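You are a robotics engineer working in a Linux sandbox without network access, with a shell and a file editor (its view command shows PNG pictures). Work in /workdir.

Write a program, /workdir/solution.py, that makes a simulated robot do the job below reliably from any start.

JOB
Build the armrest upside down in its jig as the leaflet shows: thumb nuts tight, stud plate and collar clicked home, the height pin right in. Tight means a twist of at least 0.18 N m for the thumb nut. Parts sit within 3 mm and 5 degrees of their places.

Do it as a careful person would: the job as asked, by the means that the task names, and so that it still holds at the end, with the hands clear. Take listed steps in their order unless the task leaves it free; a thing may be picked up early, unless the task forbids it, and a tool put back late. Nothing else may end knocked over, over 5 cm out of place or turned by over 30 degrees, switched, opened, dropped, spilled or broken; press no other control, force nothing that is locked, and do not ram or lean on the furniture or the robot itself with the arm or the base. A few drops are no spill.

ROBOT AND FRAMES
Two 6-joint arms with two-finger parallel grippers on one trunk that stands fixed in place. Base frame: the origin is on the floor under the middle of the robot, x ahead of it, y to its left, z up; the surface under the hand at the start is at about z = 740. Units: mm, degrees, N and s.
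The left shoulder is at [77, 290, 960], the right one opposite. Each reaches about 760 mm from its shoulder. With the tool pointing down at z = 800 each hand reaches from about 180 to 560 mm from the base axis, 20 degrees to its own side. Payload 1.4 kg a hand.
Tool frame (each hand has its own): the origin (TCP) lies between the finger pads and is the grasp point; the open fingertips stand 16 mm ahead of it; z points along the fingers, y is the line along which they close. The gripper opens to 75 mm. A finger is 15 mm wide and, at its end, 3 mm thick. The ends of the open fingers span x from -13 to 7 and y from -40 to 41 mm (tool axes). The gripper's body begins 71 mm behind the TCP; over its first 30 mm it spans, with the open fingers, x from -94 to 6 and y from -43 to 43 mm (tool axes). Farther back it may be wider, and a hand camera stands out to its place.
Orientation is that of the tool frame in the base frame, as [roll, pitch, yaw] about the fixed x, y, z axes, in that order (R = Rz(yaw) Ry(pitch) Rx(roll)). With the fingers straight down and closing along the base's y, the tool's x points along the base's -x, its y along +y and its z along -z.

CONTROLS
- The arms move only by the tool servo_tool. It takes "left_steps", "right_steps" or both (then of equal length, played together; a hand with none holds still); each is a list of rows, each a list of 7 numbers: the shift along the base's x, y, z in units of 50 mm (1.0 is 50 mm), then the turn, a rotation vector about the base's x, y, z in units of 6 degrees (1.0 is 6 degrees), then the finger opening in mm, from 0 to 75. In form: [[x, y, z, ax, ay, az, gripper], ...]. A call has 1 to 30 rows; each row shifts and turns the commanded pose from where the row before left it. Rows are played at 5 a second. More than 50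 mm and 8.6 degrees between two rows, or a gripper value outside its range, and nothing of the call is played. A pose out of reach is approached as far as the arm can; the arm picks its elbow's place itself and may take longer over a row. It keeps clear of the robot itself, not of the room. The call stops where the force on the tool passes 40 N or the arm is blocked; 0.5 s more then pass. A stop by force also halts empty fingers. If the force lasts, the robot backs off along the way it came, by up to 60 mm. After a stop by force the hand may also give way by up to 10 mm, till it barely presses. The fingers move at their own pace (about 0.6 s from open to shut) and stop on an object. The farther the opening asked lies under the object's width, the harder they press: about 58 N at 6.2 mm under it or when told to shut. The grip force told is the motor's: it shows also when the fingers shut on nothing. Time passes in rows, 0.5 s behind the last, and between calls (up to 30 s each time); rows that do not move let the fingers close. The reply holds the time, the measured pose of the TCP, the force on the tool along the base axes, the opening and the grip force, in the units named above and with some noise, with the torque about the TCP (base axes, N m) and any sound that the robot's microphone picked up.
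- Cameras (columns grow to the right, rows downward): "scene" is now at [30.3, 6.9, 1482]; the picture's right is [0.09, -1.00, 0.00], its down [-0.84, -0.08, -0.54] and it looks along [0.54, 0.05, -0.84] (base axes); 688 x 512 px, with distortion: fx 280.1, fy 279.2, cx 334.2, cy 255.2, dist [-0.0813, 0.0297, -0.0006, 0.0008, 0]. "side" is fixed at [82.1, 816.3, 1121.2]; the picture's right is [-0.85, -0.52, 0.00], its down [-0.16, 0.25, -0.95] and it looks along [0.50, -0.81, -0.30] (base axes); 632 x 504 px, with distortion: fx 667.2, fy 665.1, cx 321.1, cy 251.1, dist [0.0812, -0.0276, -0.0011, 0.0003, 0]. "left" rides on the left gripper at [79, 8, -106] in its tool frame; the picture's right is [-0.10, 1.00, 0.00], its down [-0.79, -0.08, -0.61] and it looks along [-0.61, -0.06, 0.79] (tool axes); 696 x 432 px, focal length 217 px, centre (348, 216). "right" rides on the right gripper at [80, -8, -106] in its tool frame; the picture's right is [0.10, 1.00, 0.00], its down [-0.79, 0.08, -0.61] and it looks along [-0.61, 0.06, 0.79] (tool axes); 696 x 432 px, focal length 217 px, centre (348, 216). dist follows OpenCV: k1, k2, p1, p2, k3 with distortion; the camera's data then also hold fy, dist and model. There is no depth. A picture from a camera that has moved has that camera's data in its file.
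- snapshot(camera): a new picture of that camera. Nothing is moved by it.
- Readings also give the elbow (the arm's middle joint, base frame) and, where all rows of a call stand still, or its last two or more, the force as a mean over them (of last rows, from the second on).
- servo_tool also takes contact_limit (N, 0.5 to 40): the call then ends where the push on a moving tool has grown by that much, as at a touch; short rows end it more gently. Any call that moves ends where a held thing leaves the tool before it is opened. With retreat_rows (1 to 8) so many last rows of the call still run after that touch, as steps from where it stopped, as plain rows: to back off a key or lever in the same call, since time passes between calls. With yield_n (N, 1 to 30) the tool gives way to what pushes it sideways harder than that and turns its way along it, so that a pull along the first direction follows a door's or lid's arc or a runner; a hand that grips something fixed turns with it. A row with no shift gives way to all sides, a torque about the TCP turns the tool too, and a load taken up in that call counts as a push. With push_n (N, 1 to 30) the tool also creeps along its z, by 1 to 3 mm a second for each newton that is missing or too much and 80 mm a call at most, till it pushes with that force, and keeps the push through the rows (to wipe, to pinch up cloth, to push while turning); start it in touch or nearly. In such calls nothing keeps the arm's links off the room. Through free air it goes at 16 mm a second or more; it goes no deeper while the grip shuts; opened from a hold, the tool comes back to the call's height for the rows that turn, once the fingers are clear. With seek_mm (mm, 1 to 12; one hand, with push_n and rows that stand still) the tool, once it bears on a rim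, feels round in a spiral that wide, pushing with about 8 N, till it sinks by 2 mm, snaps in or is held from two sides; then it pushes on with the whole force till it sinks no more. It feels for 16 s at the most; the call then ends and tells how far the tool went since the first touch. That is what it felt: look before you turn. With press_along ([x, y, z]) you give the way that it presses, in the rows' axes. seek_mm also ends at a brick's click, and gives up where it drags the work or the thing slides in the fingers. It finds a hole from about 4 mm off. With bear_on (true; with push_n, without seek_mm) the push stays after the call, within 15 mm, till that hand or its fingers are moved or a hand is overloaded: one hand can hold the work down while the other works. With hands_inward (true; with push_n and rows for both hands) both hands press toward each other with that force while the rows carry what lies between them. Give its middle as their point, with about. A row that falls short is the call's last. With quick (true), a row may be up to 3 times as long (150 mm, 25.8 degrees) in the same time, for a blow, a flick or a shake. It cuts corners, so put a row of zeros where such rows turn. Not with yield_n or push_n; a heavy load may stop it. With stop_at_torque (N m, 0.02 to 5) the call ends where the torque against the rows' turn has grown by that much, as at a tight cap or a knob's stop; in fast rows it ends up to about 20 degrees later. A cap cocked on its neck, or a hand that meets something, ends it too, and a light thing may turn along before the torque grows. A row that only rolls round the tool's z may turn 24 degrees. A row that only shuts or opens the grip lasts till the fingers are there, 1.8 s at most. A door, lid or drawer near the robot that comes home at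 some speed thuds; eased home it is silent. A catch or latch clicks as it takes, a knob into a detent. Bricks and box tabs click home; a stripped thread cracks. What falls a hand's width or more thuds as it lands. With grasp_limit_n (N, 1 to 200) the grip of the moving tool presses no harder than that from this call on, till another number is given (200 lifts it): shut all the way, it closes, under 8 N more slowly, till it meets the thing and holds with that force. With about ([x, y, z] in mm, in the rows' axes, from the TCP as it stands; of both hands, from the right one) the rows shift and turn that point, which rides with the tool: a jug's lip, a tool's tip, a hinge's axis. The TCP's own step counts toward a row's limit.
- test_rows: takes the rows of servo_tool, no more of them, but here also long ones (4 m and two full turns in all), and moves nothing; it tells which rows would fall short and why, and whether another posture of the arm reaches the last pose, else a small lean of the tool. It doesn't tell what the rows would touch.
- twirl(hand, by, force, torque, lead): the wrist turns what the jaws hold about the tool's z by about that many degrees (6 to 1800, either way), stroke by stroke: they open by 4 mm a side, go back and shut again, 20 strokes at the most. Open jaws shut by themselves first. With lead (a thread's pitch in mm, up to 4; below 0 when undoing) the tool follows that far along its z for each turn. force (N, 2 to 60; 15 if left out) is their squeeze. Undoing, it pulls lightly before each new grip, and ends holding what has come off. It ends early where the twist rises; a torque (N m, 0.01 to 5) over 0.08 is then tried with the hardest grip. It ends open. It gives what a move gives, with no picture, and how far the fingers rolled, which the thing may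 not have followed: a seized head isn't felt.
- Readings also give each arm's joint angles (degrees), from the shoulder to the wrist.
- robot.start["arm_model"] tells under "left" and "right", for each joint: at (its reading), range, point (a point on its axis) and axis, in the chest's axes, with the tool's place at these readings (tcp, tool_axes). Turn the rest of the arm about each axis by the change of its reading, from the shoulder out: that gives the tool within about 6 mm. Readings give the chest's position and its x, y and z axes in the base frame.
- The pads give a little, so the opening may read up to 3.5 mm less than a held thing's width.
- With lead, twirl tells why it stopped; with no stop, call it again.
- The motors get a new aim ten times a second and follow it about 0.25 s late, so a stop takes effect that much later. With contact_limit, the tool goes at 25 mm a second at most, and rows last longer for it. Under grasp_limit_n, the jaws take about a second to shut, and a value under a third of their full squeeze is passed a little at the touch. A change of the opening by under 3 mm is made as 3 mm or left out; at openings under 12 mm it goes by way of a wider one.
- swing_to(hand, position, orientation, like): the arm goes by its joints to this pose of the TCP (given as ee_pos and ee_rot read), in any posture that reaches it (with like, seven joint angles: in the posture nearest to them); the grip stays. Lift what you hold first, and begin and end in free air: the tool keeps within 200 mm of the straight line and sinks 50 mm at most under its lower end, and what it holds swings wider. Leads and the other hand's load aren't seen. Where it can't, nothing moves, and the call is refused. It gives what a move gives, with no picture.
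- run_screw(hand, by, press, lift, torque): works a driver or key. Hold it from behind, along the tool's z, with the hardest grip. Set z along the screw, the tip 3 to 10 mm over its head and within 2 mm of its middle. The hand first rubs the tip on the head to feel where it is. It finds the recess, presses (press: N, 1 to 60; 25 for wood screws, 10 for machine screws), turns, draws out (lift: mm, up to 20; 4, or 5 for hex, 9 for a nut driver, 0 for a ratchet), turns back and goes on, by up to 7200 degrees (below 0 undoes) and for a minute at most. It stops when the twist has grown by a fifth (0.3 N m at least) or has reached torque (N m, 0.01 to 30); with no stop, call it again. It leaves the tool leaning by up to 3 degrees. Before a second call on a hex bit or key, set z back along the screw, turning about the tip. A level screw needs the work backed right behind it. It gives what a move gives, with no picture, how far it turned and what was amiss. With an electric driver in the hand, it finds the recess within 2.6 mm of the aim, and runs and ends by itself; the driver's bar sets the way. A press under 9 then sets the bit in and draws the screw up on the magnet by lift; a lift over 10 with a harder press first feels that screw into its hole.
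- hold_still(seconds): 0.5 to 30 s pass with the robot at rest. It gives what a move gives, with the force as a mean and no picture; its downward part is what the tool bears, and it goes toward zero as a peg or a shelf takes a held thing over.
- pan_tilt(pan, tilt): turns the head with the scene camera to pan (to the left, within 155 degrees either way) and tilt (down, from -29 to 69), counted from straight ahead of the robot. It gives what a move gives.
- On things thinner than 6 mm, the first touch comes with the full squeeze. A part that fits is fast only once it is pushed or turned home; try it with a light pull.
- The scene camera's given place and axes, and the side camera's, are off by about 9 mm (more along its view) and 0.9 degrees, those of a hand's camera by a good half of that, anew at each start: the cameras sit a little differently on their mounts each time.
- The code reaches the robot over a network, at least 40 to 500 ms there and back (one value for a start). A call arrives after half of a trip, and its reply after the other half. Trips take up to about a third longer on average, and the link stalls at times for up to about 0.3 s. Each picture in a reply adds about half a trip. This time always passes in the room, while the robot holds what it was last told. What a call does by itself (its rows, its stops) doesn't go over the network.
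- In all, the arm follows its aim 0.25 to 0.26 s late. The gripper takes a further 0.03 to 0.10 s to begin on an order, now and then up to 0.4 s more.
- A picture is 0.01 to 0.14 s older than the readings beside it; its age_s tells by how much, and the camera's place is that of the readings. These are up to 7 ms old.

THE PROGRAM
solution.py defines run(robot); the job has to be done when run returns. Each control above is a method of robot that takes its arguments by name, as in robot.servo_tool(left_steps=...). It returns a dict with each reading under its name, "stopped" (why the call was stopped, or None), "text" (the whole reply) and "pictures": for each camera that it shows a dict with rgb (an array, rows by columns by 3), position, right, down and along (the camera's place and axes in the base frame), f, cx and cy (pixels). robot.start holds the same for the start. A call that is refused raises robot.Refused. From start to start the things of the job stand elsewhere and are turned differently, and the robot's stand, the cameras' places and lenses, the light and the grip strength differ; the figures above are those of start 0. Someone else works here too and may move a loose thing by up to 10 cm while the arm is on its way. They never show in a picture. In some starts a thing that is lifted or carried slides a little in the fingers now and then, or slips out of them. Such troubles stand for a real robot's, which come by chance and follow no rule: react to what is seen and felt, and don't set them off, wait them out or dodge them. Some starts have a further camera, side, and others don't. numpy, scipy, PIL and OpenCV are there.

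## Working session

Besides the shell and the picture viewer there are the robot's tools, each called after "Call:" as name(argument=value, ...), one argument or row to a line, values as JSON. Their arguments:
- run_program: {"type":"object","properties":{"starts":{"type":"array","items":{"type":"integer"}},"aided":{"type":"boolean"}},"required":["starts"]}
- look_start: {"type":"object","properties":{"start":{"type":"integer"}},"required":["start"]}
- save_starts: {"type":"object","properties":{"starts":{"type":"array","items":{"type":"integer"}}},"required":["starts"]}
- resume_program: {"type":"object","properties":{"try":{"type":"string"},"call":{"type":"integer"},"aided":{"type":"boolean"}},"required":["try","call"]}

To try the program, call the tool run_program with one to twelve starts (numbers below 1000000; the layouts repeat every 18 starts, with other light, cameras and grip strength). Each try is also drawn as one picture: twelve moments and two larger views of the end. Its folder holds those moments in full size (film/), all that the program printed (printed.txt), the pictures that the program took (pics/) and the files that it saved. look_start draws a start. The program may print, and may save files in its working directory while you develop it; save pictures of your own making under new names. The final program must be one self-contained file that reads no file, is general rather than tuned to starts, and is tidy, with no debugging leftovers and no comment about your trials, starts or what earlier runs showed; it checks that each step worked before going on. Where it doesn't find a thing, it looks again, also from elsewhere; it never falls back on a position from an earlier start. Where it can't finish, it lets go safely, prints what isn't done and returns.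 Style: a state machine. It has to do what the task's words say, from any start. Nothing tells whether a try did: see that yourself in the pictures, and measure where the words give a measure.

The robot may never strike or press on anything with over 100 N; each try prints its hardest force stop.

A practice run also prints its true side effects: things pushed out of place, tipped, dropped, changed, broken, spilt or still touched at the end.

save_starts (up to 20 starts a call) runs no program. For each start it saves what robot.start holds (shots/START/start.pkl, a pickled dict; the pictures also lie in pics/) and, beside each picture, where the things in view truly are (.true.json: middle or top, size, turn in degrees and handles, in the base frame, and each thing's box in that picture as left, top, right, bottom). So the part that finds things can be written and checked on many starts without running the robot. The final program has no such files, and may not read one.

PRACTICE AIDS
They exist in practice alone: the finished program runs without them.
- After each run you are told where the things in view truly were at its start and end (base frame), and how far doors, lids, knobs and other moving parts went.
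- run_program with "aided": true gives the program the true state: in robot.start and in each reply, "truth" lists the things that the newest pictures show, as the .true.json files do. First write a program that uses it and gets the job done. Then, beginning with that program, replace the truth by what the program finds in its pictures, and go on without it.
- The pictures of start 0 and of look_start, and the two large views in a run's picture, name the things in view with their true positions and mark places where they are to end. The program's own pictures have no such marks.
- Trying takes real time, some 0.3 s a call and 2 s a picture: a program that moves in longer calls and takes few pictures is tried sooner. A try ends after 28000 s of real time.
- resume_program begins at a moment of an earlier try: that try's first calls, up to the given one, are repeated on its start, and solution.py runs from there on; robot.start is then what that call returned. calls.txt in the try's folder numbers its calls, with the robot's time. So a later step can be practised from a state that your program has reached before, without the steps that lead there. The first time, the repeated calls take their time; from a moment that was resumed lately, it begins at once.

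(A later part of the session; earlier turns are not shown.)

```bash
cd /workdir && cat src/62_detect.py
```

```text
# ---------------------------------------------------------------- finding parts in pictures

class Aspects:
    """A few edge samples of a shape for each direction from which it may be seen."""

    WAYS = unit(np.c_[np.sqrt(1 - np.linspace(-0.995, 0.995, 140)[:, None] ** 2)
                      * rot(Z, np.arange(140) * 137.508)[:, :2, 0], np.linspace(-0.995, 0.995, 140)])
    known = {}

    def __init__(self, shape, count=48):
        picks, self.lengths = [], np.zeros(len(self.WAYS))
        for k, way in enumerate(self.WAYS):
            eye = shape.centre + max(260, 3 * shape.radius) * way
            index = shape.facing(eye)
            index = index[~shape.hides(shape.points[index], eye)]
            outer = (shape.side_a[index] @ way) * (shape.side_b[index] @ way) < 0
            drawn = np.cumsum(shape.length[index] * np.linalg.norm(np.cross(shape.tangent[index], way), axis=1) * (1 + outer) / 2)
            picks.append(index[np.searchsorted(drawn, (np.arange(count) + 0.5) / count * drawn[-1])])
            self.lengths[k] = drawn[-1]
        self.points = np.swapaxes(shape.points[picks], 1, 2).astype(np.float32)
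        self.tangents = np.swapaxes(shape.tangent[picks], 1, 2).astype(np.float32)

    @classmethod
    def of(cls, shape):
        if shape not in cls.known:
            cls.known[shape] = cls(shape)
        return cls.known[shape]


def silhouette(view, bodies):
    """The pixels that some bodies cover."""
    mask, back = np.zeros(view.size[::-1], np.uint8), inv(view.pose)
    for body in bodies:
        for solid in body.shape.solids:
            seen = carry(back @ body.pose, solid.points)
            if seen[:, 2].min() < 15 < seen[:, 2].max():
                front, behind = seen[seen[:, 2] > 15], seen[seen[:, 2] <= 15, None]
                cuts = behind + (front - behind) * (15 - behind[..., 2:]) / (front - behind)[..., 2:]
                seen = np.vstack([front, cuts.reshape(-1, 3)])
            if seen[:, 2].max() > 15:
                cv2.fillConvexPoly(mask, cv2.convexHull(np.rint(view.pixels(seen)).astype(np.int32)), 1)
    return mask


def materials_in(view):
    """For each material the pixels that may show it, judged against the colour of the boards."""
    colour = log_colour(view.smooth)
    wood = silhouette(view, [body for body in view.bodies if body.shape is BENCH]) > silhouette(
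        view, [body for body in view.bodies if body.shape not in (BENCH, RESTS, STAND)])
    usual = np.median(colour[wood], 0) if wood.sum() > 1500 else np.median(colour[:150], (0, 1)) + [0.05, -0.15, -0.3]
    red, green, blue = np.moveaxis(colour - usual, 2, 0)
    light, warmth, tint = (red + green + blue) / 3, red - blue, green - (red + blue) / 2
    neutral = (warmth > -0.6) & (np.abs(tint) < 0.2)
    return {"blue": warmth < -0.6, "red": (warmth > 0.3) & (tint < -0.22), "yellow": (warmth > 0.45) & (tint > 0.14),
            "black": neutral & (light < -0.5) & (warmth < 0.05), "white": neutral & (warmth < -0.08) & (light > -0.5),
            "grey": neutral & (warmth < -0.18), "metal": neutral & (warmth < -0.06)}


class Evidence:
    """Maps of one picture that tell quickly how well a part would fit at many poses."""

    BINS, WIDTHS = 8, (3.0, 1.3)

    def __init__(self, view):
        self.view, self.back = view, inv(view.pose)
        grey = view.smooth.mean(2, keepdims=True)
        mixed = np.concatenate([grey, 0.8 * (view.smooth - grey)], 2)
        du, dv = (cv2.Sobel(mixed, -1, *order, scale=1 / 8) for order in ((1, 0), (0, 1)))
        uu, vv, uv = (cv2.GaussianBlur(np.sum(a * b, 2), (0, 0), 0.6) for a, b in ((du, du), (dv, dv), (du, dv)))
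        slope, angle = np.hypot(uu - vv, 2 * uv) ** 0.5, np.arctan2(2 * uv, uu - vv) / 2
        pixels = np.dstack(np.meshgrid(*map(np.arange, view.size))).astype(np.float32)
        step = np.dstack([np.cos(angle), np.sin(angle)])
        ridge = slope >= np.maximum(*(cv2.remap(slope, pixels + k * step, None, cv2.INTER_LINEAR) for k in (1, -1)))
        ratio = (slope / (1 + 0.02 * cv2.erode(grey, np.ones((3, 3))))) ** 2
        strength = ridge * ratio / (ratio + 3)
        for body in view.bodies:
            if body.shape is BENCH:
                for u, v in np.rint(view.project(BENCH.points[view.outline(body, 1.0)[0]])).astype(int):
                    strength[v - 1:v + 2, u - 1:u + 2] *= 0.5
        self.edges = np.zeros((len(self.WIDTHS), self.BINS) + slope.shape, np.int8)
        for k in range(self.BINS):
            along = (strength * np.maximum(np.cos(2 * (angle - np.pi * k / self.BINS)), 0) ** 2).astype(np.float32)
            for level, width in enumerate(self.WIDTHS):
                near = np.minimum(cv2.GaussianBlur(along, (0, 0), width) * width * 2.5, 1)
                self.edges[level, k] = 100 * (near - 0.7 * cv2.blur(near, (25, 25)) - 0.1)
        self.busy = np.minimum(cv2.GaussianBlur((strength ** 2).astype(np.float32), (0, 0), 1.8) * 4.5, 1)
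        self.busy = np.rint(100 * (self.busy - 0.4 * cv2.blur(self.busy, (25, 25)))).astype(np.int8)
        self.materials = materials_in(view)
        self.beside = {name: cv2.dilate(shown.astype(np.uint8), np.ones((5, 5))) > 0 for name, shown in self.materials.items()}
        self.open = np.zeros(slope.shape, bool)
        self.open[2:-2, 2:-2] = True
        self.cover([body for body in view.bodies if body.shape not in (BENCH, RESTS, STAND)])

    def cover(self, bodies):
        """Leaves out what these bodies explain."""
        self.open &= cv2.dilate(silhouette(self.view, bodies), np.ones((5, 5))) == 0
        self.edges *= self.open

    def index(self, seen):
        """Flat pixel numbers of points (n, 3, m) in the camera's axes."""
        view, depth = self.view, np.maximum(seen[:, 2], 1)
        u, v = (np.clip(seen[:, k] / depth * np.float32(view.focal[k]) + np.float32(view.middle[k] + 0.5), 0, view.size[k] - 1)
                .astype(np.int32) for k in (0, 1))
        return v * np.int32(view.size[0]) + u

    def score(self, shape, poses, level, material=None):
        """Pixels of outline that lie on edges, less those that do not."""
        aspects, score = Aspects.of(shape), np.zeros(len(poses))
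        middles = carry(self.back, poses[:, :3, :3] @ shape.centre + poses[:, :3, 3])
        scale = self.view.focal[0] / np.linalg.norm(middles, axis=1)
        some = np.flatnonzero((middles[:, 2] > 30) & (scale * shape.radius ** 0.25 > 0.9)
                              & self.view.inside(self.view.pixels(middles), -shape.radius / 2))
        local = (self.back @ poses[some]).astype(np.float32)
        turn = local[:, :3, :3]
        way = np.argmax(-np.einsum("nk,nkj->nj", middles[some], turn) @ aspects.WAYS.T, 1)
        seen = turn @ aspects.points[way] + local[:, :3, 3:]
        along = turn @ aspects.tangents[way]
        du, dv = (along[:, k] * seen[:, 2] - along[:, 2] * seen[:, k] for k in (0, 1))
        bins = np.rint(np.arctan2(du, -dv) * np.float32(self.BINS / np.pi)).astype(np.int32) % self.BINS
        pixels = self.index(seen)
        votes = self.edges[level].take(bins * self.open.size + pixels)
        if material:
            votes = np.where(self.beside[material].take(pixels), votes, np.minimum(votes, votes // 4))
        score[some] = votes.mean(1) / 100 * aspects.lengths[way] * np.minimum(scale[some], 1.3)
        return score


def evolve(poses, rate, shape, dice, rounds=((6, 0), (4, 0), (3, 0), (2, 0), (1.5, 1), (1, 1)), keep=120, young=10):
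    """Improves the best of many poses by random changes; returns unlike ones, the best first."""
    marks = shape.centre + 0.6 * shape.radius * np.eye(3)
    for mm, level in rounds:
        score = rate(poses, level)
        order = np.argsort(-score)[:40 * keep]
        order = order[thinned(carry(poses[order], marks).reshape(-1, 9), 3 * mm + 0.3 * shape.radius)[:keep]]
        best = poses[order]
        count = (young * 3 / (1 + 6 * np.arange(len(best)) / keep)).astype(int)
        middles = np.repeat(best @ shift(*shape.centre), count, 0)
        twists = dice.standard_normal((len(middles), 6)) * mm * dice.uniform(0.3, 1, (len(middles), 1))
        twists[:, 3:] *= 70 / shape.radius
        twists[::2, 2:5] = 0
        places = frame(place=middles[:, :3, 3])
        poses = np.concatenate([best, places @ from_twist(twists) @ inv(places) @ middles @ shift(*-shape.centre)])
    score = rate(poses, rounds[-1][1])
    order = np.argsort(-score)
    return poses[order], score[order]


def lying_turns(kind, dice):
    """Sets of turns in which a part may lie: on each of its rests, level or leaning, facing every way."""
    step = min(230 / kind.shape.radius, 15)
    for down in kind.rests:
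        upright = abs(down[2]) > 0.99
        yaws = np.arange(0, 360 / (len(kind.symmetries) if upright else 1), step)
        level = rot(Z, yaws) @ turn_onto(down, -Z)
        yield level
        for lean in (4, 8, 12, 16, 22) if kind is BRACKET else (400 / kind.shape.radius,):
            yaws = dice.uniform(0, 360, max(len(level), 24))
            leans = from_twist(dice.normal(size=(len(yaws), 6)) * [0, 0, 0, lean, lean, 0])[:, :3, :3]
            yield leans @ rot(Z, yaws) @ level[0]


class Finder:
    """Finds parts in a set of pictures of some stretch of the bench."""

    CELL, LAYERS = 4.0, 20

    def __init__(self, views, spots, dice, floors=()):
        self.views, self.dice, self.floors = views, dice, (0, BOARD) + tuple(floors)
        self.maps = [Evidence(view) for view in views]
        self.low = spots.min(0)[:2] - 110
        xs, ys = (np.arange(a, b + 110, self.CELL) for a, b in zip(self.low, spots.max(0)))
        self.cells = (len(xs), len(ys), self.LAYERS)
        voxels = grid(xs, ys, np.arange(self.LAYERS) * self.CELL).astype(np.float32)
        self.ground = np.zeros(self.cells[:2], np.uint8)
        self.ground[tuple(np.rint((spots[:, :2] - self.low) / self.CELL).astype(int).T)] = 1
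        self.ground = cv2.dilate(self.ground, np.ones((9, 9))) > 0
        self.sights = []
        for evidence in self.maps:
            seen = voxels @ evidence.back[:3, :3].T.astype(np.float32) + evidence.back[:3, 3].astype(np.float32)
            near = np.flatnonzero((seen[:, 2] > 30) & (np.einsum("nk,nk->n", seen, seen) < 430 ** 2))
            pixels = evidence.index(seen[near].T[None])[0]
            shown = evidence.open.ravel()[pixels]
            self.sights.append((near[shown].astype(np.int32), pixels[shown]))

    def edges_in_space(self, material):
        """For each cell of space, how well the pictures agree on an edge of this material."""
        total, count = np.zeros((2, np.prod(self.cells)), np.float32)
        for evidence, (cells, pixels) in zip(self.maps, self.sights):
            total[cells] += (evidence.busy * evidence.beside[material] * evidence.open).take(pixels)
            count[cells] += evidence.open.take(pixels)
        volume = (total / (count + 1)).reshape(self.cells)
        volume[..., -1] = 0
        return volume

    def guesses(self, kind):
        """Poses on the table or a board at which many of the part's edges meet edges in space."""
        shape, volume = kind.shape, self.edges_in_space(kind.material)
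        most = cv2.blur(volume.max(2), (max(3, int(shape.radius / 5)),) * 2) * self.ground
        cells = np.c_[np.unravel_index(np.argsort(-most.ravel())[:min(8000, self.ground.sum())], most.shape)]
        volume = np.pad(volume, ((32, 32), (32, 32), (0, 0)))
        strides = np.array(volume.strides) // volume.itemsize
        numbers, aspects, poses = (cells + 32) @ strides[:2], Aspects.of(shape), []
        for turns in lying_turns(kind, self.dice):
            each = min(4 + 1500 // len(turns), len(cells) - 1)
            for turn, bottom in zip(turns, lowest(shape, turns)):
                points = aspects.points[np.argmax(aspects.WAYS @ turn[2]), :, ::2].T @ turn.T
                for height in self.floors + (2 * BOARD,) * (kind in (STRIP, PIN)):
                    origin = np.r_[-(turn @ shape.centre)[:2], height - bottom]
                    steps = np.rint((points + origin) / self.CELL).astype(int)
                    steps[:, 2] = np.clip(steps[:, 2], 0, self.LAYERS - 1)
                    best = np.argpartition(-volume.take(numbers + (steps @ strides)[:, None]).sum(0), each)[:each]
                    poses.append(frame(turn, np.c_[self.low + self.CELL * cells[best], np.zeros(each)] + origin))
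        return np.concatenate(poses)

    def likeness(self, part):
        """The share of the part's pixels that have its colour."""
        right = total = 0
        for evidence in self.maps:
            covered = (silhouette(evidence.view, [part.body]) > 0) & evidence.open
            right, total = right + np.sum(evidence.materials[part.kind.material] & covered), total + covered.sum()
        return right / max(total, 1)

    def judge(self, part, pose, cov):
        """Fits the part from a pose; gives the merit of the result, and the result."""
        part.put(pose, cov)
        views = [copy.copy(view) for view in self.views]
        for view in views:
            view.bodies = view.bodies + [part.body]
        fit = Fit(views, [part.node]).settle()
        shown, share = support(views, part.body)
        merit = (share - 0.3) * np.sqrt(shown) if share > 0.42 and self.likeness(part) > 0.35 else 0
        return merit, part.pose, fit.cov + spread(0.3, 0.3)

    def find(self, part, least, hints=()):
        """Looks for one part and tells whether it was found."""
        kind, shape = part.kind, part.kind.shape

        def rate(poses, level):
            return sum(evidence.score(shape, poses, level, kind.material) for evidence in self.maps)

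        poses, scores = evolve(np.concatenate([self.guesses(kind), np.reshape(hints, (-1, 4, 4))]), rate, shape, self.dice)
        poses, results = kind.face_up(poses[scores > 0.5 * scores[0]]), [(0, None, None)]
        while len(poses) and len(results) < 6:
            results.append(self.judge(part, poses[0], spread(2, 3)))
            level = kind.levelled(part.pose)
            if kind.differences(level, part.pose) < 9:
                merit, *rest = self.judge(part, level, upright_spread(level, 2, 0.3, 0.3, 3))
                results.append((1.08 * merit, *rest))
            poses = poses[kind.differences(poses, poses[0]) > 10]
        merit, pose, cov = max(results, key=lambda result: result[0])
        log('find', kind.name, round(merit, 1), None if pose is None else to_twist(pose))
        if merit < least:
            part.body = None
            return False
        part.put(*kind.settled(pose, cov))
        for evidence in self.maps:
            evidence.view.bodies.append(part.body)
            evidence.cover([part.body])
        return True
```

```bash
cd /workdir && cat src/80_job.py
```

```text
# ---------------------------------------------------------------- the job

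SEARCH_ORDER = [COLUMN, PAD, PLATE, STRIP, NUT, PIN, LINER, COLLAR, BRACKET, SPACER]


class Job:
    """The state machine: each state is a method that returns the next one."""

    PATIENCE = 18  # picks, searches and troubles allowed for one seat
    WORTH_FETCHING, WORTH_CLEARING = 9, 24  # costs of a plan
    FAR = 580.0  # mm from an arm's base
    FIRM = 27.0  # N that click a part home

    def __init__(self, robot):
        self.robot = robot
        self.arms = [Arm(robot, side) for side in SIDES]
        self.arms[0].other, self.arms[1].other = self.arms[::-1]
        self.dice = np.random.default_rng(2)
        self.seats = armrest()
        self.world = self.seat = self.plan = self.arm = self.offers = self.grasp = self.insertion = self.origin = self.failed = self.trouble = None
        self.efforts = self.misses = self.presses = self.drags = self.relatches = 0
        self.entered = False  # whether the part was seen to go into its seat

    def run(self, state):
        while state:
            try:
                state = state()
            except Exception as trouble:
                print(trouble)
                log('TROUBLE', trouble, '' if isinstance(trouble, Trouble) else traceback.format_exc())
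                if isinstance(trouble, Missing):
                    trouble.part.lose()
                elif isinstance(trouble, Stopped) and state == self.pick and not self.arm.held:
                    self.plan.part.lose()
                self.efforts += 1
                self.misses += state == self.pick and not isinstance(trouble, (Missing, Dropped))
                self.failed, self.trouble = state, trouble
                state = None if state == self.give_up else self.recover if self.efforts < self.PATIENCE else self.give_up
            checkpoint(self, state)

    # ------------------------------------------------ finding things

    def locate(self):
        """Finds the bench with the head's camera, and where the hand cameras sit."""
        for arm in self.arms:
            arm.swing([arm.HOME[arm.side]])
        for pan, tilt in ((None, None), (0, 55), (-25, 55), (25, 55)):
            if pan is not None:
                self.robot.pan_tilt(pan=pan, tilt=tilt)
            world = find_bench(self.robot.snapshot(camera="scene")["pictures"]["scene"])
            if world:
                break
        else:
            raise Trouble("the jig is not to be seen")
        for arm in self.arms:
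            arm.world = world
            if not arm.find_mount() and not arm.find_mount():
                raise Trouble(f"the {arm.side} camera does not show the fingers")
        self.world = world
        return self.search

    def search(self):
        """Looks for the parts whose places are not known: near where they last were, else all over the bench."""
        world = self.world
        for wide in (False, True, True):
            lost = sorted((part for part in world.parts if not part.body), key=lambda part: SEARCH_ORDER.index(part.kind))
            traces = [trace for part in lost for trace in part.traces]
            spots = open_ground(world)
            if not wide:
                spots = spots[(np.linalg.norm(spots[:, None, :2] - np.reshape(traces, (-1, 4, 4))[:, :2, 3], axis=2) < 135).any(1)]
            if not lost or not len(spots):
                continue
            height = min(115, 15 + 2 * max(part.kind.shape.radius for part in lost))
            for arm in self.arms:
                rise(arm, height + 45)
                if arm.order < 60:
                    arm.grip(75)
            world.doubt(spots, height)
            try:
                views = survey(self.arms, spots, most=18 if wide else 6, distances=(200, 330) if wide else (170, 280))
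            finally:
                world.unknown = []
            if not views:
                continue
            near = np.linalg.norm(spots[:, :2], axis=1).min() < 60
            finder = Finder(views, spots, self.dice, [seat.top for seat in self.seats[:4] if seat.part and near])
            for part in lost:
                hints = [seat.pose for seat in self.seats if seat.kind is part.kind and not seat.part]
                least = max(6.5 if wide else 5.5, part.kind.shape.radius / 8)
                finder.find(part, least, hints + [part.kind.levelled(trace) for trace in part.traces])
                part.traces = []
        return self.choose

    # ------------------------------------------------ the next part

    def choose(self):
        """Takes up the next seat of the leaflet and plans how to fill it."""
        seat = next((seat for seat in self.seats if not seat.part), None)
        if seat is not self.seat:
            self.seat = seat
            self.efforts = self.misses = self.presses = self.drags = 0
            self.entered = False
        if self.unlatched() > 0 and self.relatches < 5:
            return self.relatch
        if not seat:
            return self.review
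        self.efforts += 1
        if self.efforts >= self.PATIENCE:
            return self.give_up
        parts = [part for part in self.world.lying() if part.kind is seat.kind and not part.seated]
        if not parts or any(part.traces for part in self.world.parts):
            return self.search
        for part in parts:
            if seat.holds(part.pose, seat.entry) and self.presses < 3:
                self.plan = Plan(self.world, self.arms, part, seat)
                self.arm = self.arm or self.arms[0]
                return self.confirm
        self.offers = sorted((pick for part in parts for pick in Plan(self.world, self.arms, part, seat).picks()),
                             key=lambda pick: pick.cost)
        part = self.offers[0].plan.part if self.offers else parts[self.efforts % len(parts)]
        self.plan = Plan(self.world, self.arms, part, seat)
        cost = self.offers[0].cost if self.offers else np.inf
        if self.in_the_way(part):
            return self.put_aside(self.in_the_way(part))
        far = self.distance(self.nearer_arm(part), part) > self.FAR
        if far and cost > self.WORTH_FETCHING + 6 * self.drags and self.drags < 4:
            return self.fetch
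        return self.clear if cost > self.WORTH_CLEARING else self.pick

    def distance(self, arm, part):
        return np.linalg.norm((carry(self.world.base, [arm_base(arm.side)])[0] - part.middle)[:2])

    def nearer_arm(self, part):
        return min(self.arms, key=lambda arm: self.distance(arm, part))

    def neighbours(self, part, points, reach):
        """The other loose parts near some points, the nearest first."""
        gaps = {other: other.kind.shape.height(carry(inv(other.pose), points), reach).min()
                for other in self.world.lying([part]) if not other.seated}
        return sorted((other for other in gaps if gaps[other] < reach), key=gaps.get)

    def in_the_way(self, part):
        """A loose part that lies on this one, or where this one has to go."""
        load, seat = Probe.of_shape(part.kind.shape), self.seat
        lifted, entering = along(Z, np.arange(4, 41, 4), part.pose), along(seat.out, np.arange(0, seat.travel + 13, 4), seat.pose)
        for other in self.world.lying([part]):
            if not other.seated and (load.clearance(lifted, [other.body]).min() < -1 or load.clearance(entering, [other.body]).min() < 8):
                return other
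        return None

    def put_aside(self, blocker):
        """Plans to lay a part well away from the one that is next; without such a plan the job goes on as it can."""
        part = self.plan.part
        if blocker:
            log('blocker', blocker.kind.name)
            around = Body(Shape([prism(circle(part.kind.shape.radius + 30, *part.middle[:2], 8), 0, 60)], step=100), [])
            self.offers = Plan(self.world, self.arms, blocker, keep_off=[around]).picks() or self.offers
        if not self.offers:
            raise Trouble(f"no way to take the {part.kind.name}")
        return self.pick

    def clear(self):
        """Finds the neighbour that hinders the next part most."""
        part, blocker = self.plan.part, None
        least = self.offers[0].cost - 6 if self.offers else np.inf
        near = self.neighbours(part, [part.middle, self.seat.pose[:3, 3]], 70 + part.kind.shape.radius)
        for other in near[:5]:
            body, other.body = other.body, None
            cost = min([np.inf] + [pick.cost for pick in Plan(self.world, self.arms, part, self.seat).picks()])
            other.body = body
            if cost < least:
                least, blocker = cost, other
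        return self.put_aside(blocker or (near[self.efforts % 2 % len(near)] if near and not self.offers else None))

    def fetch(self):
        """Draws a part nearer that lies at the end of the arms' reach."""
        part = self.plan.part
        self.drags += 1
        blocker = next(iter(self.neighbours(part, [part.middle - 55 * X], 45)), None)
        for arm in sorted(self.arms, key=lambda arm: self.distance(arm, part)):
            for pull in pulls(arm, part, 45 if blocker and self.drags == 1 else 20):
                touch = Touch([arm], part, flat_spots(part), -Z, pull)
                if touch.cost < np.inf:
                    log('drag', pull)
                    self.arm = drag(touch, pull)
                    return self.search
        return self.put_aside(blocker)

    def pick(self):
        self.plan, cost, self.arm, self.grasp, tool = self.offers[min(self.misses, len(self.offers) - 1)]
        log('pick cost', cost)
        self.origin, self.entered = self.plan.part.pose, False
        self.arm.other.go_home()
        take(self.arm, self.plan.part, self.grasp, tool)
        lift(self.arm)
        return self.deliver

    def deliver(self):
        """Carries the held part to its seat, if the hand can get there as it now holds it."""
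        arm = self.arm
        costs, poses = self.plan.seating(arm, Grasps([inv(arm.hold.pose)], self.grasp.widths, [0], [0]), grace=3)
        if not np.isfinite(costs.min()):
            return self.lay
        release = poses[costs.argmin()]
        if arm.held.kind is NUT:
            strokes = Strokes(arm, self.seat, inv(arm.hold.pose), arm.held)
            release = strokes.nut(strokes.first) if strokes.span > 0 else release
        self.insertion = Insertion(arm, self.seat, release)
        self.insertion.approach()
        return self.insert

    def lay(self):
        """Lays the held part where it can be taken better, or where it is out of the way."""
        arm, plan, part = self.arm, self.plan, self.arm.held
        grasp = Grasps([inv(arm.hold.pose)], self.grasp.widths, [0], [0])
        bodies = self.world.obstacles([part])
        for goal in (plan, Plan(self.world, self.arms, part, keep_off=plan.keep_off)):
            costs, leans = goal.laying(arm, grasp, grace=3)
            for k in np.argsort(costs, axis=None)[:min(np.isfinite(costs).sum(), 60)]:
                rest, stand, _ = np.unravel_index(k, costs.shape)
                pose = goal.places.stands[stand] @ leans[rest, 0]
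                poses = along(Z, np.array([1.0, 20]), pose)
                if np.isfinite(holding(arm, poses, grasp, bodies, grace=3)).all():
                    try:
                        way = arm.route(arm.aim(poses[1] @ grasp.poses[0])[1])
                    except Trouble:
                        continue
                    log('lay', costs.ravel()[k], to_twist(pose))
                    arm.swing(way)
                    lay_down(arm, pose, -goal.places.rests[rest, 2, :3])
                    return self.choose
        return self.put_back

    def put_back(self):
        """Lays the held part where it was taken from."""
        arm = self.arm
        arm.travel(arm.aim(along(Z, 20, self.origin) @ inv(arm.hold.pose))[1])
        lay_down(arm, self.origin, -self.origin[2, :3])
        self.misses += 1
        return self.choose

    # ------------------------------------------------ putting it in

    def insert(self):
        if not self.insertion.work_in():
            raise Trouble(f"the {self.seat.kind.name} does not find its seat")
        let_go(self.arm)
        self.presses, self.entered = 0, True
        return self.confirm

    def tighten(self):
        """Runs a nut down its stud, stroke by stroke, until it takes the twist."""
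        seat, part = self.seat, self.plan.part
        strokes = Strokes.longest(self.arms, seat, part)
        log('strokes', strokes.arm.side, strokes.first, strokes.span, to_twist(strokes.grasp))
        if strokes.span < 15:
            raise Trouble("no room to turn the thumb nut")
        self.arm = strokes.arm
        withdraw(self.arm.other)
        self.arm.other.go_home()
        withdraw(self.arm)
        print(f"the thumb nut takes a twist of {strokes.tighten():.2f} N m")
        seat.loose = False
        withdraw(self.arm)
        return self.confirm

    def confirm(self):
        """Looks whether the part sits in its place; it may need a push, or lie beside it."""
        arm, seat, part = self.arm, self.seat, self.plan.part
        views = []
        for enough in (0.5, 0.5, 0.3 if self.entered else 0.42):
            views += filter(None, [inspect(arm, part, views) if views else arm.look()])
            poses = [part.pose] + list(along(seat.out, np.arange(0, max(seat.lack(part.pose), 0) + 4, 3), part.kind.twin(seat.pose, part.pose)))
            share = find_among(views, part, poses, lambda pose: spread(1.2, 1.2))
            log('confirm', part.kind.name, round(share, 2), to_twist(inv(seat.pose) @ part.kind.twin(part.pose, seat.pose)), true_of(part.kind.name))
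            if share < enough:
                continue
            inside, clicked = seat.holds(part.pose, seat.entry), self.unlatched() < 0
            if inside and seat.loose:
                return self.tighten
            if inside and seat.snap and not clicked and self.presses < 3:
                return self.push
            lack = seat.entry if seat.snap and clicked else seat.play + 0.5 * self.presses
            if seat.holds(part.pose, lack, 1.6 if len(views) == 1 else 5):
                seat.fill(part, views)
                print(f"the {part.kind.name} is in its place")
                return self.choose
            if len(views) > 1:
                return self.push if inside and self.presses < 3 else self.choose
        raise Missing(part)

    def push(self):
        """Presses a part home that stands proud of its seat."""
        seat, part = self.seat, self.plan.part
        self.presses += 1
        newtons = self.FIRM - 1 + self.presses if seat.snap else 8 * self.presses
        self.arm = poke(self.arms, part, -seat.out, newtons, max(seat.lack(part.pose), 0))
        return self.confirm

    def unlatched(self):
        """How many more clicks the seated parts should have made than were heard."""
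        return sum(bool(seat.snap and seat.part) for seat in self.seats) - sum(arm.clicks for arm in self.arms)

    def relatch(self):
        """Presses on the topmost part that can be reached, since one under it has popped out of its catch."""
        self.relatches += 1
        stack = [seat.part for seat in self.seats if seat.part and seat.kind not in (PAD, BRACKET, PIN)]
        for part in reversed(stack):
            if Touch(self.arms, part, carry(part.pose, part.kind.presses), -Z, -Z).cost < np.inf:
                self.arm = poke(self.arms, part, -Z, self.FIRM + 1, 2)
                break
        return self.choose

    def review(self):
        """Looks whether the finished armrest still sits in its jig, and takes the hands away."""
        root, column, bracket = (next(seat for seat in self.seats if seat.kind is kind) for kind in (PAD, COLUMN, BRACKET))
        withdraw(self.arm)
        root.part.node.cov = spread(1.5, (3, 1, 1))
        Fit(list(filter(None, [inspect(self.arm, column.part)])), [root.part.node]).settle()
        log('review', to_twist(inv(root.nominal) @ PAD.twin(root.part.pose, root.nominal)))
        sits = root.holds(root.part.pose, root.play)
        if not sits and self.presses < 2:
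            self.presses += 1
            self.arm = poke(self.arms, bracket.part, -Z, 10, 5)
            return self.review
        for arm in self.arms:
            withdraw(arm)
            arm.go_home()
        if not sits:
            print("not done: the armrest does not sit right in its jig")
        elif self.unlatched() > 0:
            print("not done: the stud plate or the collar has not clicked home")
        else:
            print("the armrest is built")

    # ------------------------------------------------ when things go wrong

    def recover(self):
        """Gets the hands clear after a trouble, and looks at what may have caused it."""
        if not self.world:
            return self.locate
        arm = self.arm
        for empty in self.arms:
            if not empty.held:
                withdraw(empty)
        if not arm or not arm.held:
            if arm and arm.look():
                check_around(arm)
            return self.choose
        if self.plan.seat and self.seat.holds(arm.pose @ arm.hold.pose, self.seat.travel + 5):
            back_out(arm, self.seat)
        if arm.free_room(arm.joints[None])[0] < arm.MARGIN:
            lift(arm)
        arm.other.go_home()
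        if self.failed == self.pick or isinstance(self.trouble, Shifted):
            return self.deliver
        return self.lay if self.failed == self.insert or self.efforts % 2 else self.deliver

    def give_up(self):
        """Sets down what is held, takes the hands away and tells what is not done."""
        for arm in self.arms if self.world else ():
            try:
                if arm.held:
                    arm.press(-Z, 3, 6)
                    let_go(arm)
                withdraw(arm)
                arm.go_home()
            except (Trouble, self.robot.Refused) as trouble:
                print(trouble)
        print("not done:", ", ".join(seat.kind.name for seat in self.seats if not seat.part))


def run(robot):
    job = Job(robot)
    job.run(job.locate)
```

```bash
cd /workdir && sed -n 1,300p src/75_skills.py
```

```text
# ---------------------------------------------------------------- what a hand does with a part

def shows_there(view, part):
    """Whether a picture bears out the part's pose: True, False, or None if too little of it would show."""
    shown, share = support([view], part.body)
    if share < 0.5 and shown > 40: log('support', part.kind.name, round(shown), round(share, 2))
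    return None if shown < 40 else bool(share > 0.33)


def check_around(arm):
    """Makes sure that the last picture shows the loose parts near the hand where they are thought to be."""
    for part in arm.world.lying([arm.held]) if arm.view.quality else ():
        if not part.seated and np.linalg.norm(part.middle - arm.pose[:3, 3]) < 200:
            shown, share = support([arm.view], part.body)
            if shown > 70 and share < 0.3 and find_among([arm.view], part, [part.pose], lambda pose: spread(1, 1)) < 0.4:
                raise Missing(part)


def way_back(arm, tool, opening):
    """The direction in which the open hand best leaves a pose, and how far it goes to be clear."""
    hand, best = Probe.of_hand(arm.side, opening), []
    distances = np.arange(5, 101, 5.0)
    for way in unit(np.array([Z - tool[:3, 2], -tool[:3, 2], Z, Z - tool[:3, 2] + 0.7 * tool[:3, 0],
                              -tool[:3, 2] - 0.6 * tool[:3, 0], Z - tool[:3, 2] - 0.7 * X])):
        poses = along(way, distances, tool)
        joints, room = arm.reaches(poses)
        free = np.minimum(hand.clearance(poses, arm.world.obstacles(), 13), arm.link_room(joints, 13))
        count = max(1, min(np.argmin(np.r_[(room > 1.5) & (free > -0.5), False]),
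                           np.argmax(np.r_[(free > 12) & (distances > 38), True]) + 1))
        best.append((free[count - 1] / 2 + min(count, 6) + 2 * min(free[:count].min(), 4) - count / 20, way, distances[count - 1]))
    return max(best, key=lambda offer: offer[0])[1:]


def withdraw(arm):
    """Takes the empty hand away from what it is near."""
    if arm.free_room(arm.joints[None])[0] < arm.MARGIN:
        way, distance = way_back(arm, arm.pose, arm.gap)
        arm.line(along(way, distance, arm.pose), pace=10)


def rise(arm, height):
    """Raises the hand to a height, or takes it home where it does not freely go up."""
    distances = np.arange(10, height - arm.pose[2, 3] + 10, 10)
    offers = [(0, None)]
    for way in (Z, Z - 0.5 * X, Z - X) if len(distances) else ():
        poses = along(way, distances, arm.pose)
        joints, room = arm.reaches(poses)
        free = arm.free_room(joints)
        count = np.argmin(np.r_[(room > 2) & (free > min(free[0] - 1.5, 5)), False])
        offers.append((count, poses[count - 1]))
    count, pose = max(offers, key=lambda offer: offer[0])
    if count:
        arm.line(pose, pace=20)
    if arm.pose[2, 3] < height - 20:
        arm.go_home()


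def widest(arm, tool, width, but):
    """The opening that leaves most room both to the part and to what stands around it."""
    openings = np.minimum(width + np.array([6, 8, 11, 14, 18]), 75)
    rooms = [min(Probe.of_hand(arm.side, opening).clearance(tool[None], arm.world.obstacles(but), 10)[0], (opening - width) / 2)
             + 0.01 * opening for opening in openings]
    return openings[np.argmax(rooms)]


def steer(arm, goal, loose, within, tries=3, out=None):
    """Looks and corrects until the tool is at a goal that depends on what is seen; most exactly if a way out is given."""
    for _ in range(tries):
        if out is None:
            arm.arrive(goal(), within, 2)
        else:
            arm.land(goal(), out)
        view = arm.look(loose)
        if arm.held:
            follow_hold(arm)
        for part in loose[:1] if view else ():
            if not part.seated and shows_there(view, part) is False:
                raise Missing(part)
        miss = arm.pose[:3, 3] - goal()[:3, 3]
        log('steer', miss, to_twist(inv(goal()) @ arm.pose)[3:])
        miss -= 0 if out is None else 0.7 * out * (miss @ out)
        if view and max(np.linalg.norm(miss), 1.2 * apart(arm.pose, goal())[1]) < within:
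            return True
    return False


def reach_for(arm, part, tool, opening):
    """Brings the open fingers round a part, to the place that a tool pose has on it."""
    way, distance = way_back(arm, tool, opening)
    planned = part.pose
    log('reach', part.kind.name, arm.side, 'open', opening, 'way', way, distance)
    arm.grip(opening)
    arm.travel(arm.aim(along(way, distance, tool))[1])

    def goal(height):
        return lambda: along(way, height, part.kind.twin(part.pose, planned) @ inv(planned) @ tool)

    steer(arm, goal(distance), [part], 6.0, 1)
    check_around(arm)
    if distance > 25:
        steer(arm, goal(20), [part], 2.5, 2)
    steer(arm, goal(8), [part], 1.5, 3, way)
    arm.line(goal(0)(), pace=3)
    if not arm.look([part]) or apart(arm.pose, goal(0)())[0] > 1.8:
        steer(arm, goal(0), [part], 1.2, 2, way)
    log('at', arm.pose[:3, 3] - goal(0)()[:3, 3])


def take(arm, part, grasp, tool):
    """Grips a part that lies free and measures how it sits in the fingers."""
    width, kind = grasp.widths[0], part.kind
    log('take', kind.name, 'grasp', to_twist(grasp.poses[0]), 'skew', grasp.skews[0])
    opening = widest(arm, tool, width, [part])
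    if kind.shape.half.min() < 5:
        room = Probe.of_hand(arm.side, opening).clearance(along(-Z, np.arange(4.0), tool), arm.world.obstacles([part]), 2)
        tool = along(-Z, np.argmax(room < 0.3), tool)
    part.node.cov = part.node.cov + upright_spread(part.pose, 2, 0.05, 0.05, 2)
    reach_for(arm, part, tool, opening)
    arm.grip(0)
    if not (-14 if grasp.skews[0] else -6) < arm.gap - width < 3:
        arm.grip(opening)
        raise Missing(part)
    part.node.pose = arm.pose @ pinched(kind, inv(arm.pose) @ part.pose, width)
    skew = grasp.skews[0]
    part.node.cov = part.node.cov + upright_spread(part.pose, 1.0, 0.05 + skew / 10 + 0.5 * (kind.weight < 0.4), 0.05 + skew / 4, 1 + skew / 4)
    view = arm.look([part])
    hold = inv(view.chain[0].pose if view else arm.pose) @ part.pose
    arm.held, arm.hold, arm.pinch, arm.emphasis = part, Node(hold), arm.gap, None
    arm.shown, moved = hold_in_picture(arm, hold, 0.15)
    arm.hold = Node(arm.shown if moved else hold)
    arm.note_edges()
    log('hold', to_twist(inv(grasp.poses[0]) @ inv(kind.twin(hold, inv(grasp.poses[0])))), 'bias', to_twist(inv(hold) @ arm.shown), moved)


def lift(arm):
    """Raises the held part until it is clear of its neighbours."""
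    heights, offers = np.arange(5, 71, 5.0), []
    for way in (Z, Z - 0.3 * X, Z - 0.7 * X):
        poses = along(way, heights, arm.pose)
        joints, room = arm.reaches(poses)
        free = arm.free_room(joints)
        count = min(np.argmin(np.r_[(room > 0) & (free > min(free[0], 0) - 1.5), False]),
                    np.argmax(np.r_[(free > arm.MARGIN + 8) & (heights > 12), True]) + 1)
        offers += [(min(free[count - 1], arm.MARGIN + 4) + 6 * way[0], poses[count - 1])] if count else []
    if offers and arm.line(max(offers, key=lambda offer: offer[0])[1], pace=8):
        raise Trouble(f"the {arm.held.kind.name} does not come up")
    arm.look()
    follow_hold(arm)


def hold_in_picture(arm, start, gain):
    """Where the last picture shows the held part, and whether that is farther from a pose than errors would explain."""
    (near, near_edges), (far, far_edges) = arm.hold_seen(start, 1.0, 2.0), arm.hold_seen(start, 5.0, 8.0)
    better = (far_edges.beyond(near_edges) - near_edges.beyond(far_edges)) / max(near_edges.weight.sum(), 30)
    log('   shares', round(near_edges.votes().sum() / max(near_edges.weight.sum(), 1), 2), round(better, 2), to_twist(inv(start) @ near), to_twist(inv(start) @ far))
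    return (far, True) if better > gain else (near, False)


def follow_hold(arm):
    """Compares the held part with how it last showed, and takes over any change."""
    shown, moved = hold_in_picture(arm, arm.shown, 0.08)
    node = Node(shown)
    edges = Match(*arm.with_load(node), 3)
    node.pose = arm.shown
    change = np.sqrt(edges.linear()[0] ** 2 @ edges.votes() / (edges.votes().sum() + 10)) if len(edges.index) else 0
    if moved or change > 0.9:
        log('SLIP', change, to_twist(inv(arm.shown) @ shown))
        arm.hold = Node(shown @ inv(arm.shown) @ arm.hold.pose)
        arm.shown = shown
    arm.note_edges()


def second_look(arm):
    """Measures the hold with both hand cameras, since one alone tells little about what lies along its sight."""
    part, before = arm.held, arm.hold.pose
    first = arm.look()
    second = first and inspect(arm.other, part, [first], 280)
    arm.other.go_home()
    if not second:
        return
    own, body = arm.with_load(Node(before))
    body.emphasis = None
    fits, least = [], 0.7 * support([own], body)[1]
    for mm, degrees in ((1.5, 2), (4, 6), (4, 15), (4, 30)):
        node = Node(before, slip_spread(before, mm, degrees) + spread(0.3, 0.3))
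        own, body = arm.with_load(node)
        body.emphasis, beside = None, copy.copy(second)
        beside.bodies = [body if other is part.body else other for other in second.bodies]
        for _ in range(1 + (degrees > 10)):
            Fit([own, beside], [node]).capture(int(4 * mm))
        Fit([own, beside], [node]).settle()
        own_share, (shown, share) = support([own], body)[1], support([beside], body)
        sound = own_share > least and share > 0.4 and shown > 40
        fits.append((own_share + share - 0.003 * degrees - 0.01 * mm, sound, node.pose))
        log('  both', round(least / 0.7, 2), round(own_share, 2), round(shown), round(share, 2), to_twist(inv(before) @ part.kind.twin(node.pose, before)))
    _, sound, hold = max(fits, key=lambda fit: fit[0])
    if sound:
        arm.hold, arm.emphasis = Node(part.kind.twin(hold, before)), None
        arm.shown = arm.hold_seen(arm.hold.pose, 0.7, 1.5)[0]
        arm.note_edges()
        log('SECOND', to_twist(inv(before) @ arm.hold.pose))


def let_go(arm):
    """Opens the fingers and draws the hand back."""
    part, tool = arm.held, arm.pose
    part.put(tool @ arm.hold.pose, spread(1, 1))
    arm.held = arm.hold = None
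    arm.grip(widest(arm, tool, arm.gap + 2, [part]))
    withdraw(arm)


def find_among(views, part, poses, cov):
    """Fits a part from each of some poses and keeps the one that the pictures bear out best; gives its share."""
    results = []
    for pose in poses:
        part.node.pose, part.node.cov = pose, cov(pose)
        fit = Fit(views, [part.node]).settle()
        shown, share = support(views, part.body)
        results.append(((share - 0.3) * np.sqrt(shown), share * (shown > 40), part.pose, fit.cov + spread(0.1, 0.1)))
    _, share, part.node.pose, part.node.cov = max(results, key=lambda result: result[0])
    return share


def lay_down(arm, pose, down):
    """Sets the held part on the bench at a pose and sees where it has come to lie."""
    part = arm.held
    part.lays += 1

    def goal(height):
        return lambda: along(Z, height, pose) @ inv(arm.hold.pose)

    steer(arm, goal(20), [], 5.0, 1)
    steer(arm, goal(4), [], 2.0, 2)
    arm.press(-Z, 2, 1.6)
    arm.look(pressed=True)
    follow_hold(arm)
    let_go(arm)
    view = arm.look()
    poses = [part.kind.tipped(part.pose, down), part.kind.levelled(part.pose)]
    poses += [along(way, 5, pose) for pose in poses for way in (X, Y, -X, -Y)]
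    share = find_among([view], part, poses, lambda pose: upright_spread(pose, 4, 0.1, 0.1, 6)) if view else 0
    log('laid', round(share, 2), to_twist(part.pose), true_of(part.kind.name))
    if share < 0.55:
        raise Missing(part)


def fingertip_poses(arm, points, way, lean, count=4000):
    """Random poses of the shut hand, leaning from a direction, whose foremost corner is at one of some points."""
    uniform = arm.dice.uniform
    turns = (turn_onto(Z, way) @ rot(Z, uniform(0, 360, count)) @ rot(X, lean * uniform(0, 1, count) ** 0.7)
             @ rot(Z, uniform(0, 360, count)))
    tips = carry(frame(turns), grid((-6, 7), (-3, 3), TIP))
    ahead = tips @ way
    weights = unit(np.exp(ahead - ahead.max(1, keepdims=True))) ** 2
    corner = np.sum(weights[..., None] * tips, 1)
    corner += np.outer(ahead.max(1) - corner @ way, way)
    return frame(turns, points[arm.dice.integers(len(points), size=count)] - corner)


def flat_spots(part):
    """Points on level stretches of a part's top, near its middle."""
    middle = carry(part.pose, [part.kind.balance])[0]
    heights = np.arange(middle[2] + 60, 0, -1.0)
    columns = grid(*2 * [np.arange(-36, 37, 6)], 0)[:, None] + middle * [1, 1, 0] + np.outer(heights, Z)
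    inside = part.kind.shape.height(carry(inv(part.pose), columns), 1) < 0.01
    tops = (heights[inside.argmax(1)] * inside.any(1)).reshape(13, 13).astype(np.float32)
    level = (cv2.morphologyEx(tops, cv2.MORPH_GRADIENT, np.ones((3, 3))) < 2.5) & (tops > 0)
    return (columns[:, 0] * [1, 1, 0] + np.outer(tops + 0.5, Z))[level.ravel()]


class Touch:
    """The best pose in which shut fingertips push on one of some points of a part and then follow it some way."""

    def __init__(self, arms, part, points, way, onward):
        self.part, self.way, self.cost = part, way, np.inf
        for arm in arms if len(points) else ():
            tools = fingertip_poses(arm, points, way, 60 if abs(way[2]) > 0.5 else 88)
            costs, joints = strain(arm, tools)
            costs += (angle_between(tools[:, :3, 2], way) / 35) ** 2 + strain(arm, along(way, -25, tools))[0] / 2
            some = np.argsort(costs)[:min(200, np.isfinite(costs).sum())]
            tools, hand, others = tools[some], Probe.of_hand(arm.side, 0), arm.world.obstacles([part])
            room = [hand.clearance(along(onward, share, tools), others, 8) for share in (0, 0.5, 1)]
            room += [arm.link_room(joints[some], 8, alone=True), 2 * hand.clearance(along(way, -4, tools), [part.body], 4) - 4]
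            for cost, tool in zip(costs[some] + cramped(np.min(room, 0)), tools):
                if cost < self.cost:
                    self.cost, self.arm, self.tool = cost, arm, tool

    def begin(self):
        """Brings the fingertips to 4 mm before the part."""
        if self.cost == np.inf:
            raise Trouble(f"no way to push the {self.part.kind.name}")
        arm = self.arm
        log('touch', arm.side, to_twist(self.tool), self.cost)
        withdraw(arm.other)
        arm.other.go_home()
        withdraw(arm)
        arm.grip(0)
        arm.travel(arm.aim(along(self.way, -25, self.tool))[1])
        steer(arm, lambda: along(self.way, -25, self.tool), [], 5.0, 1)
```

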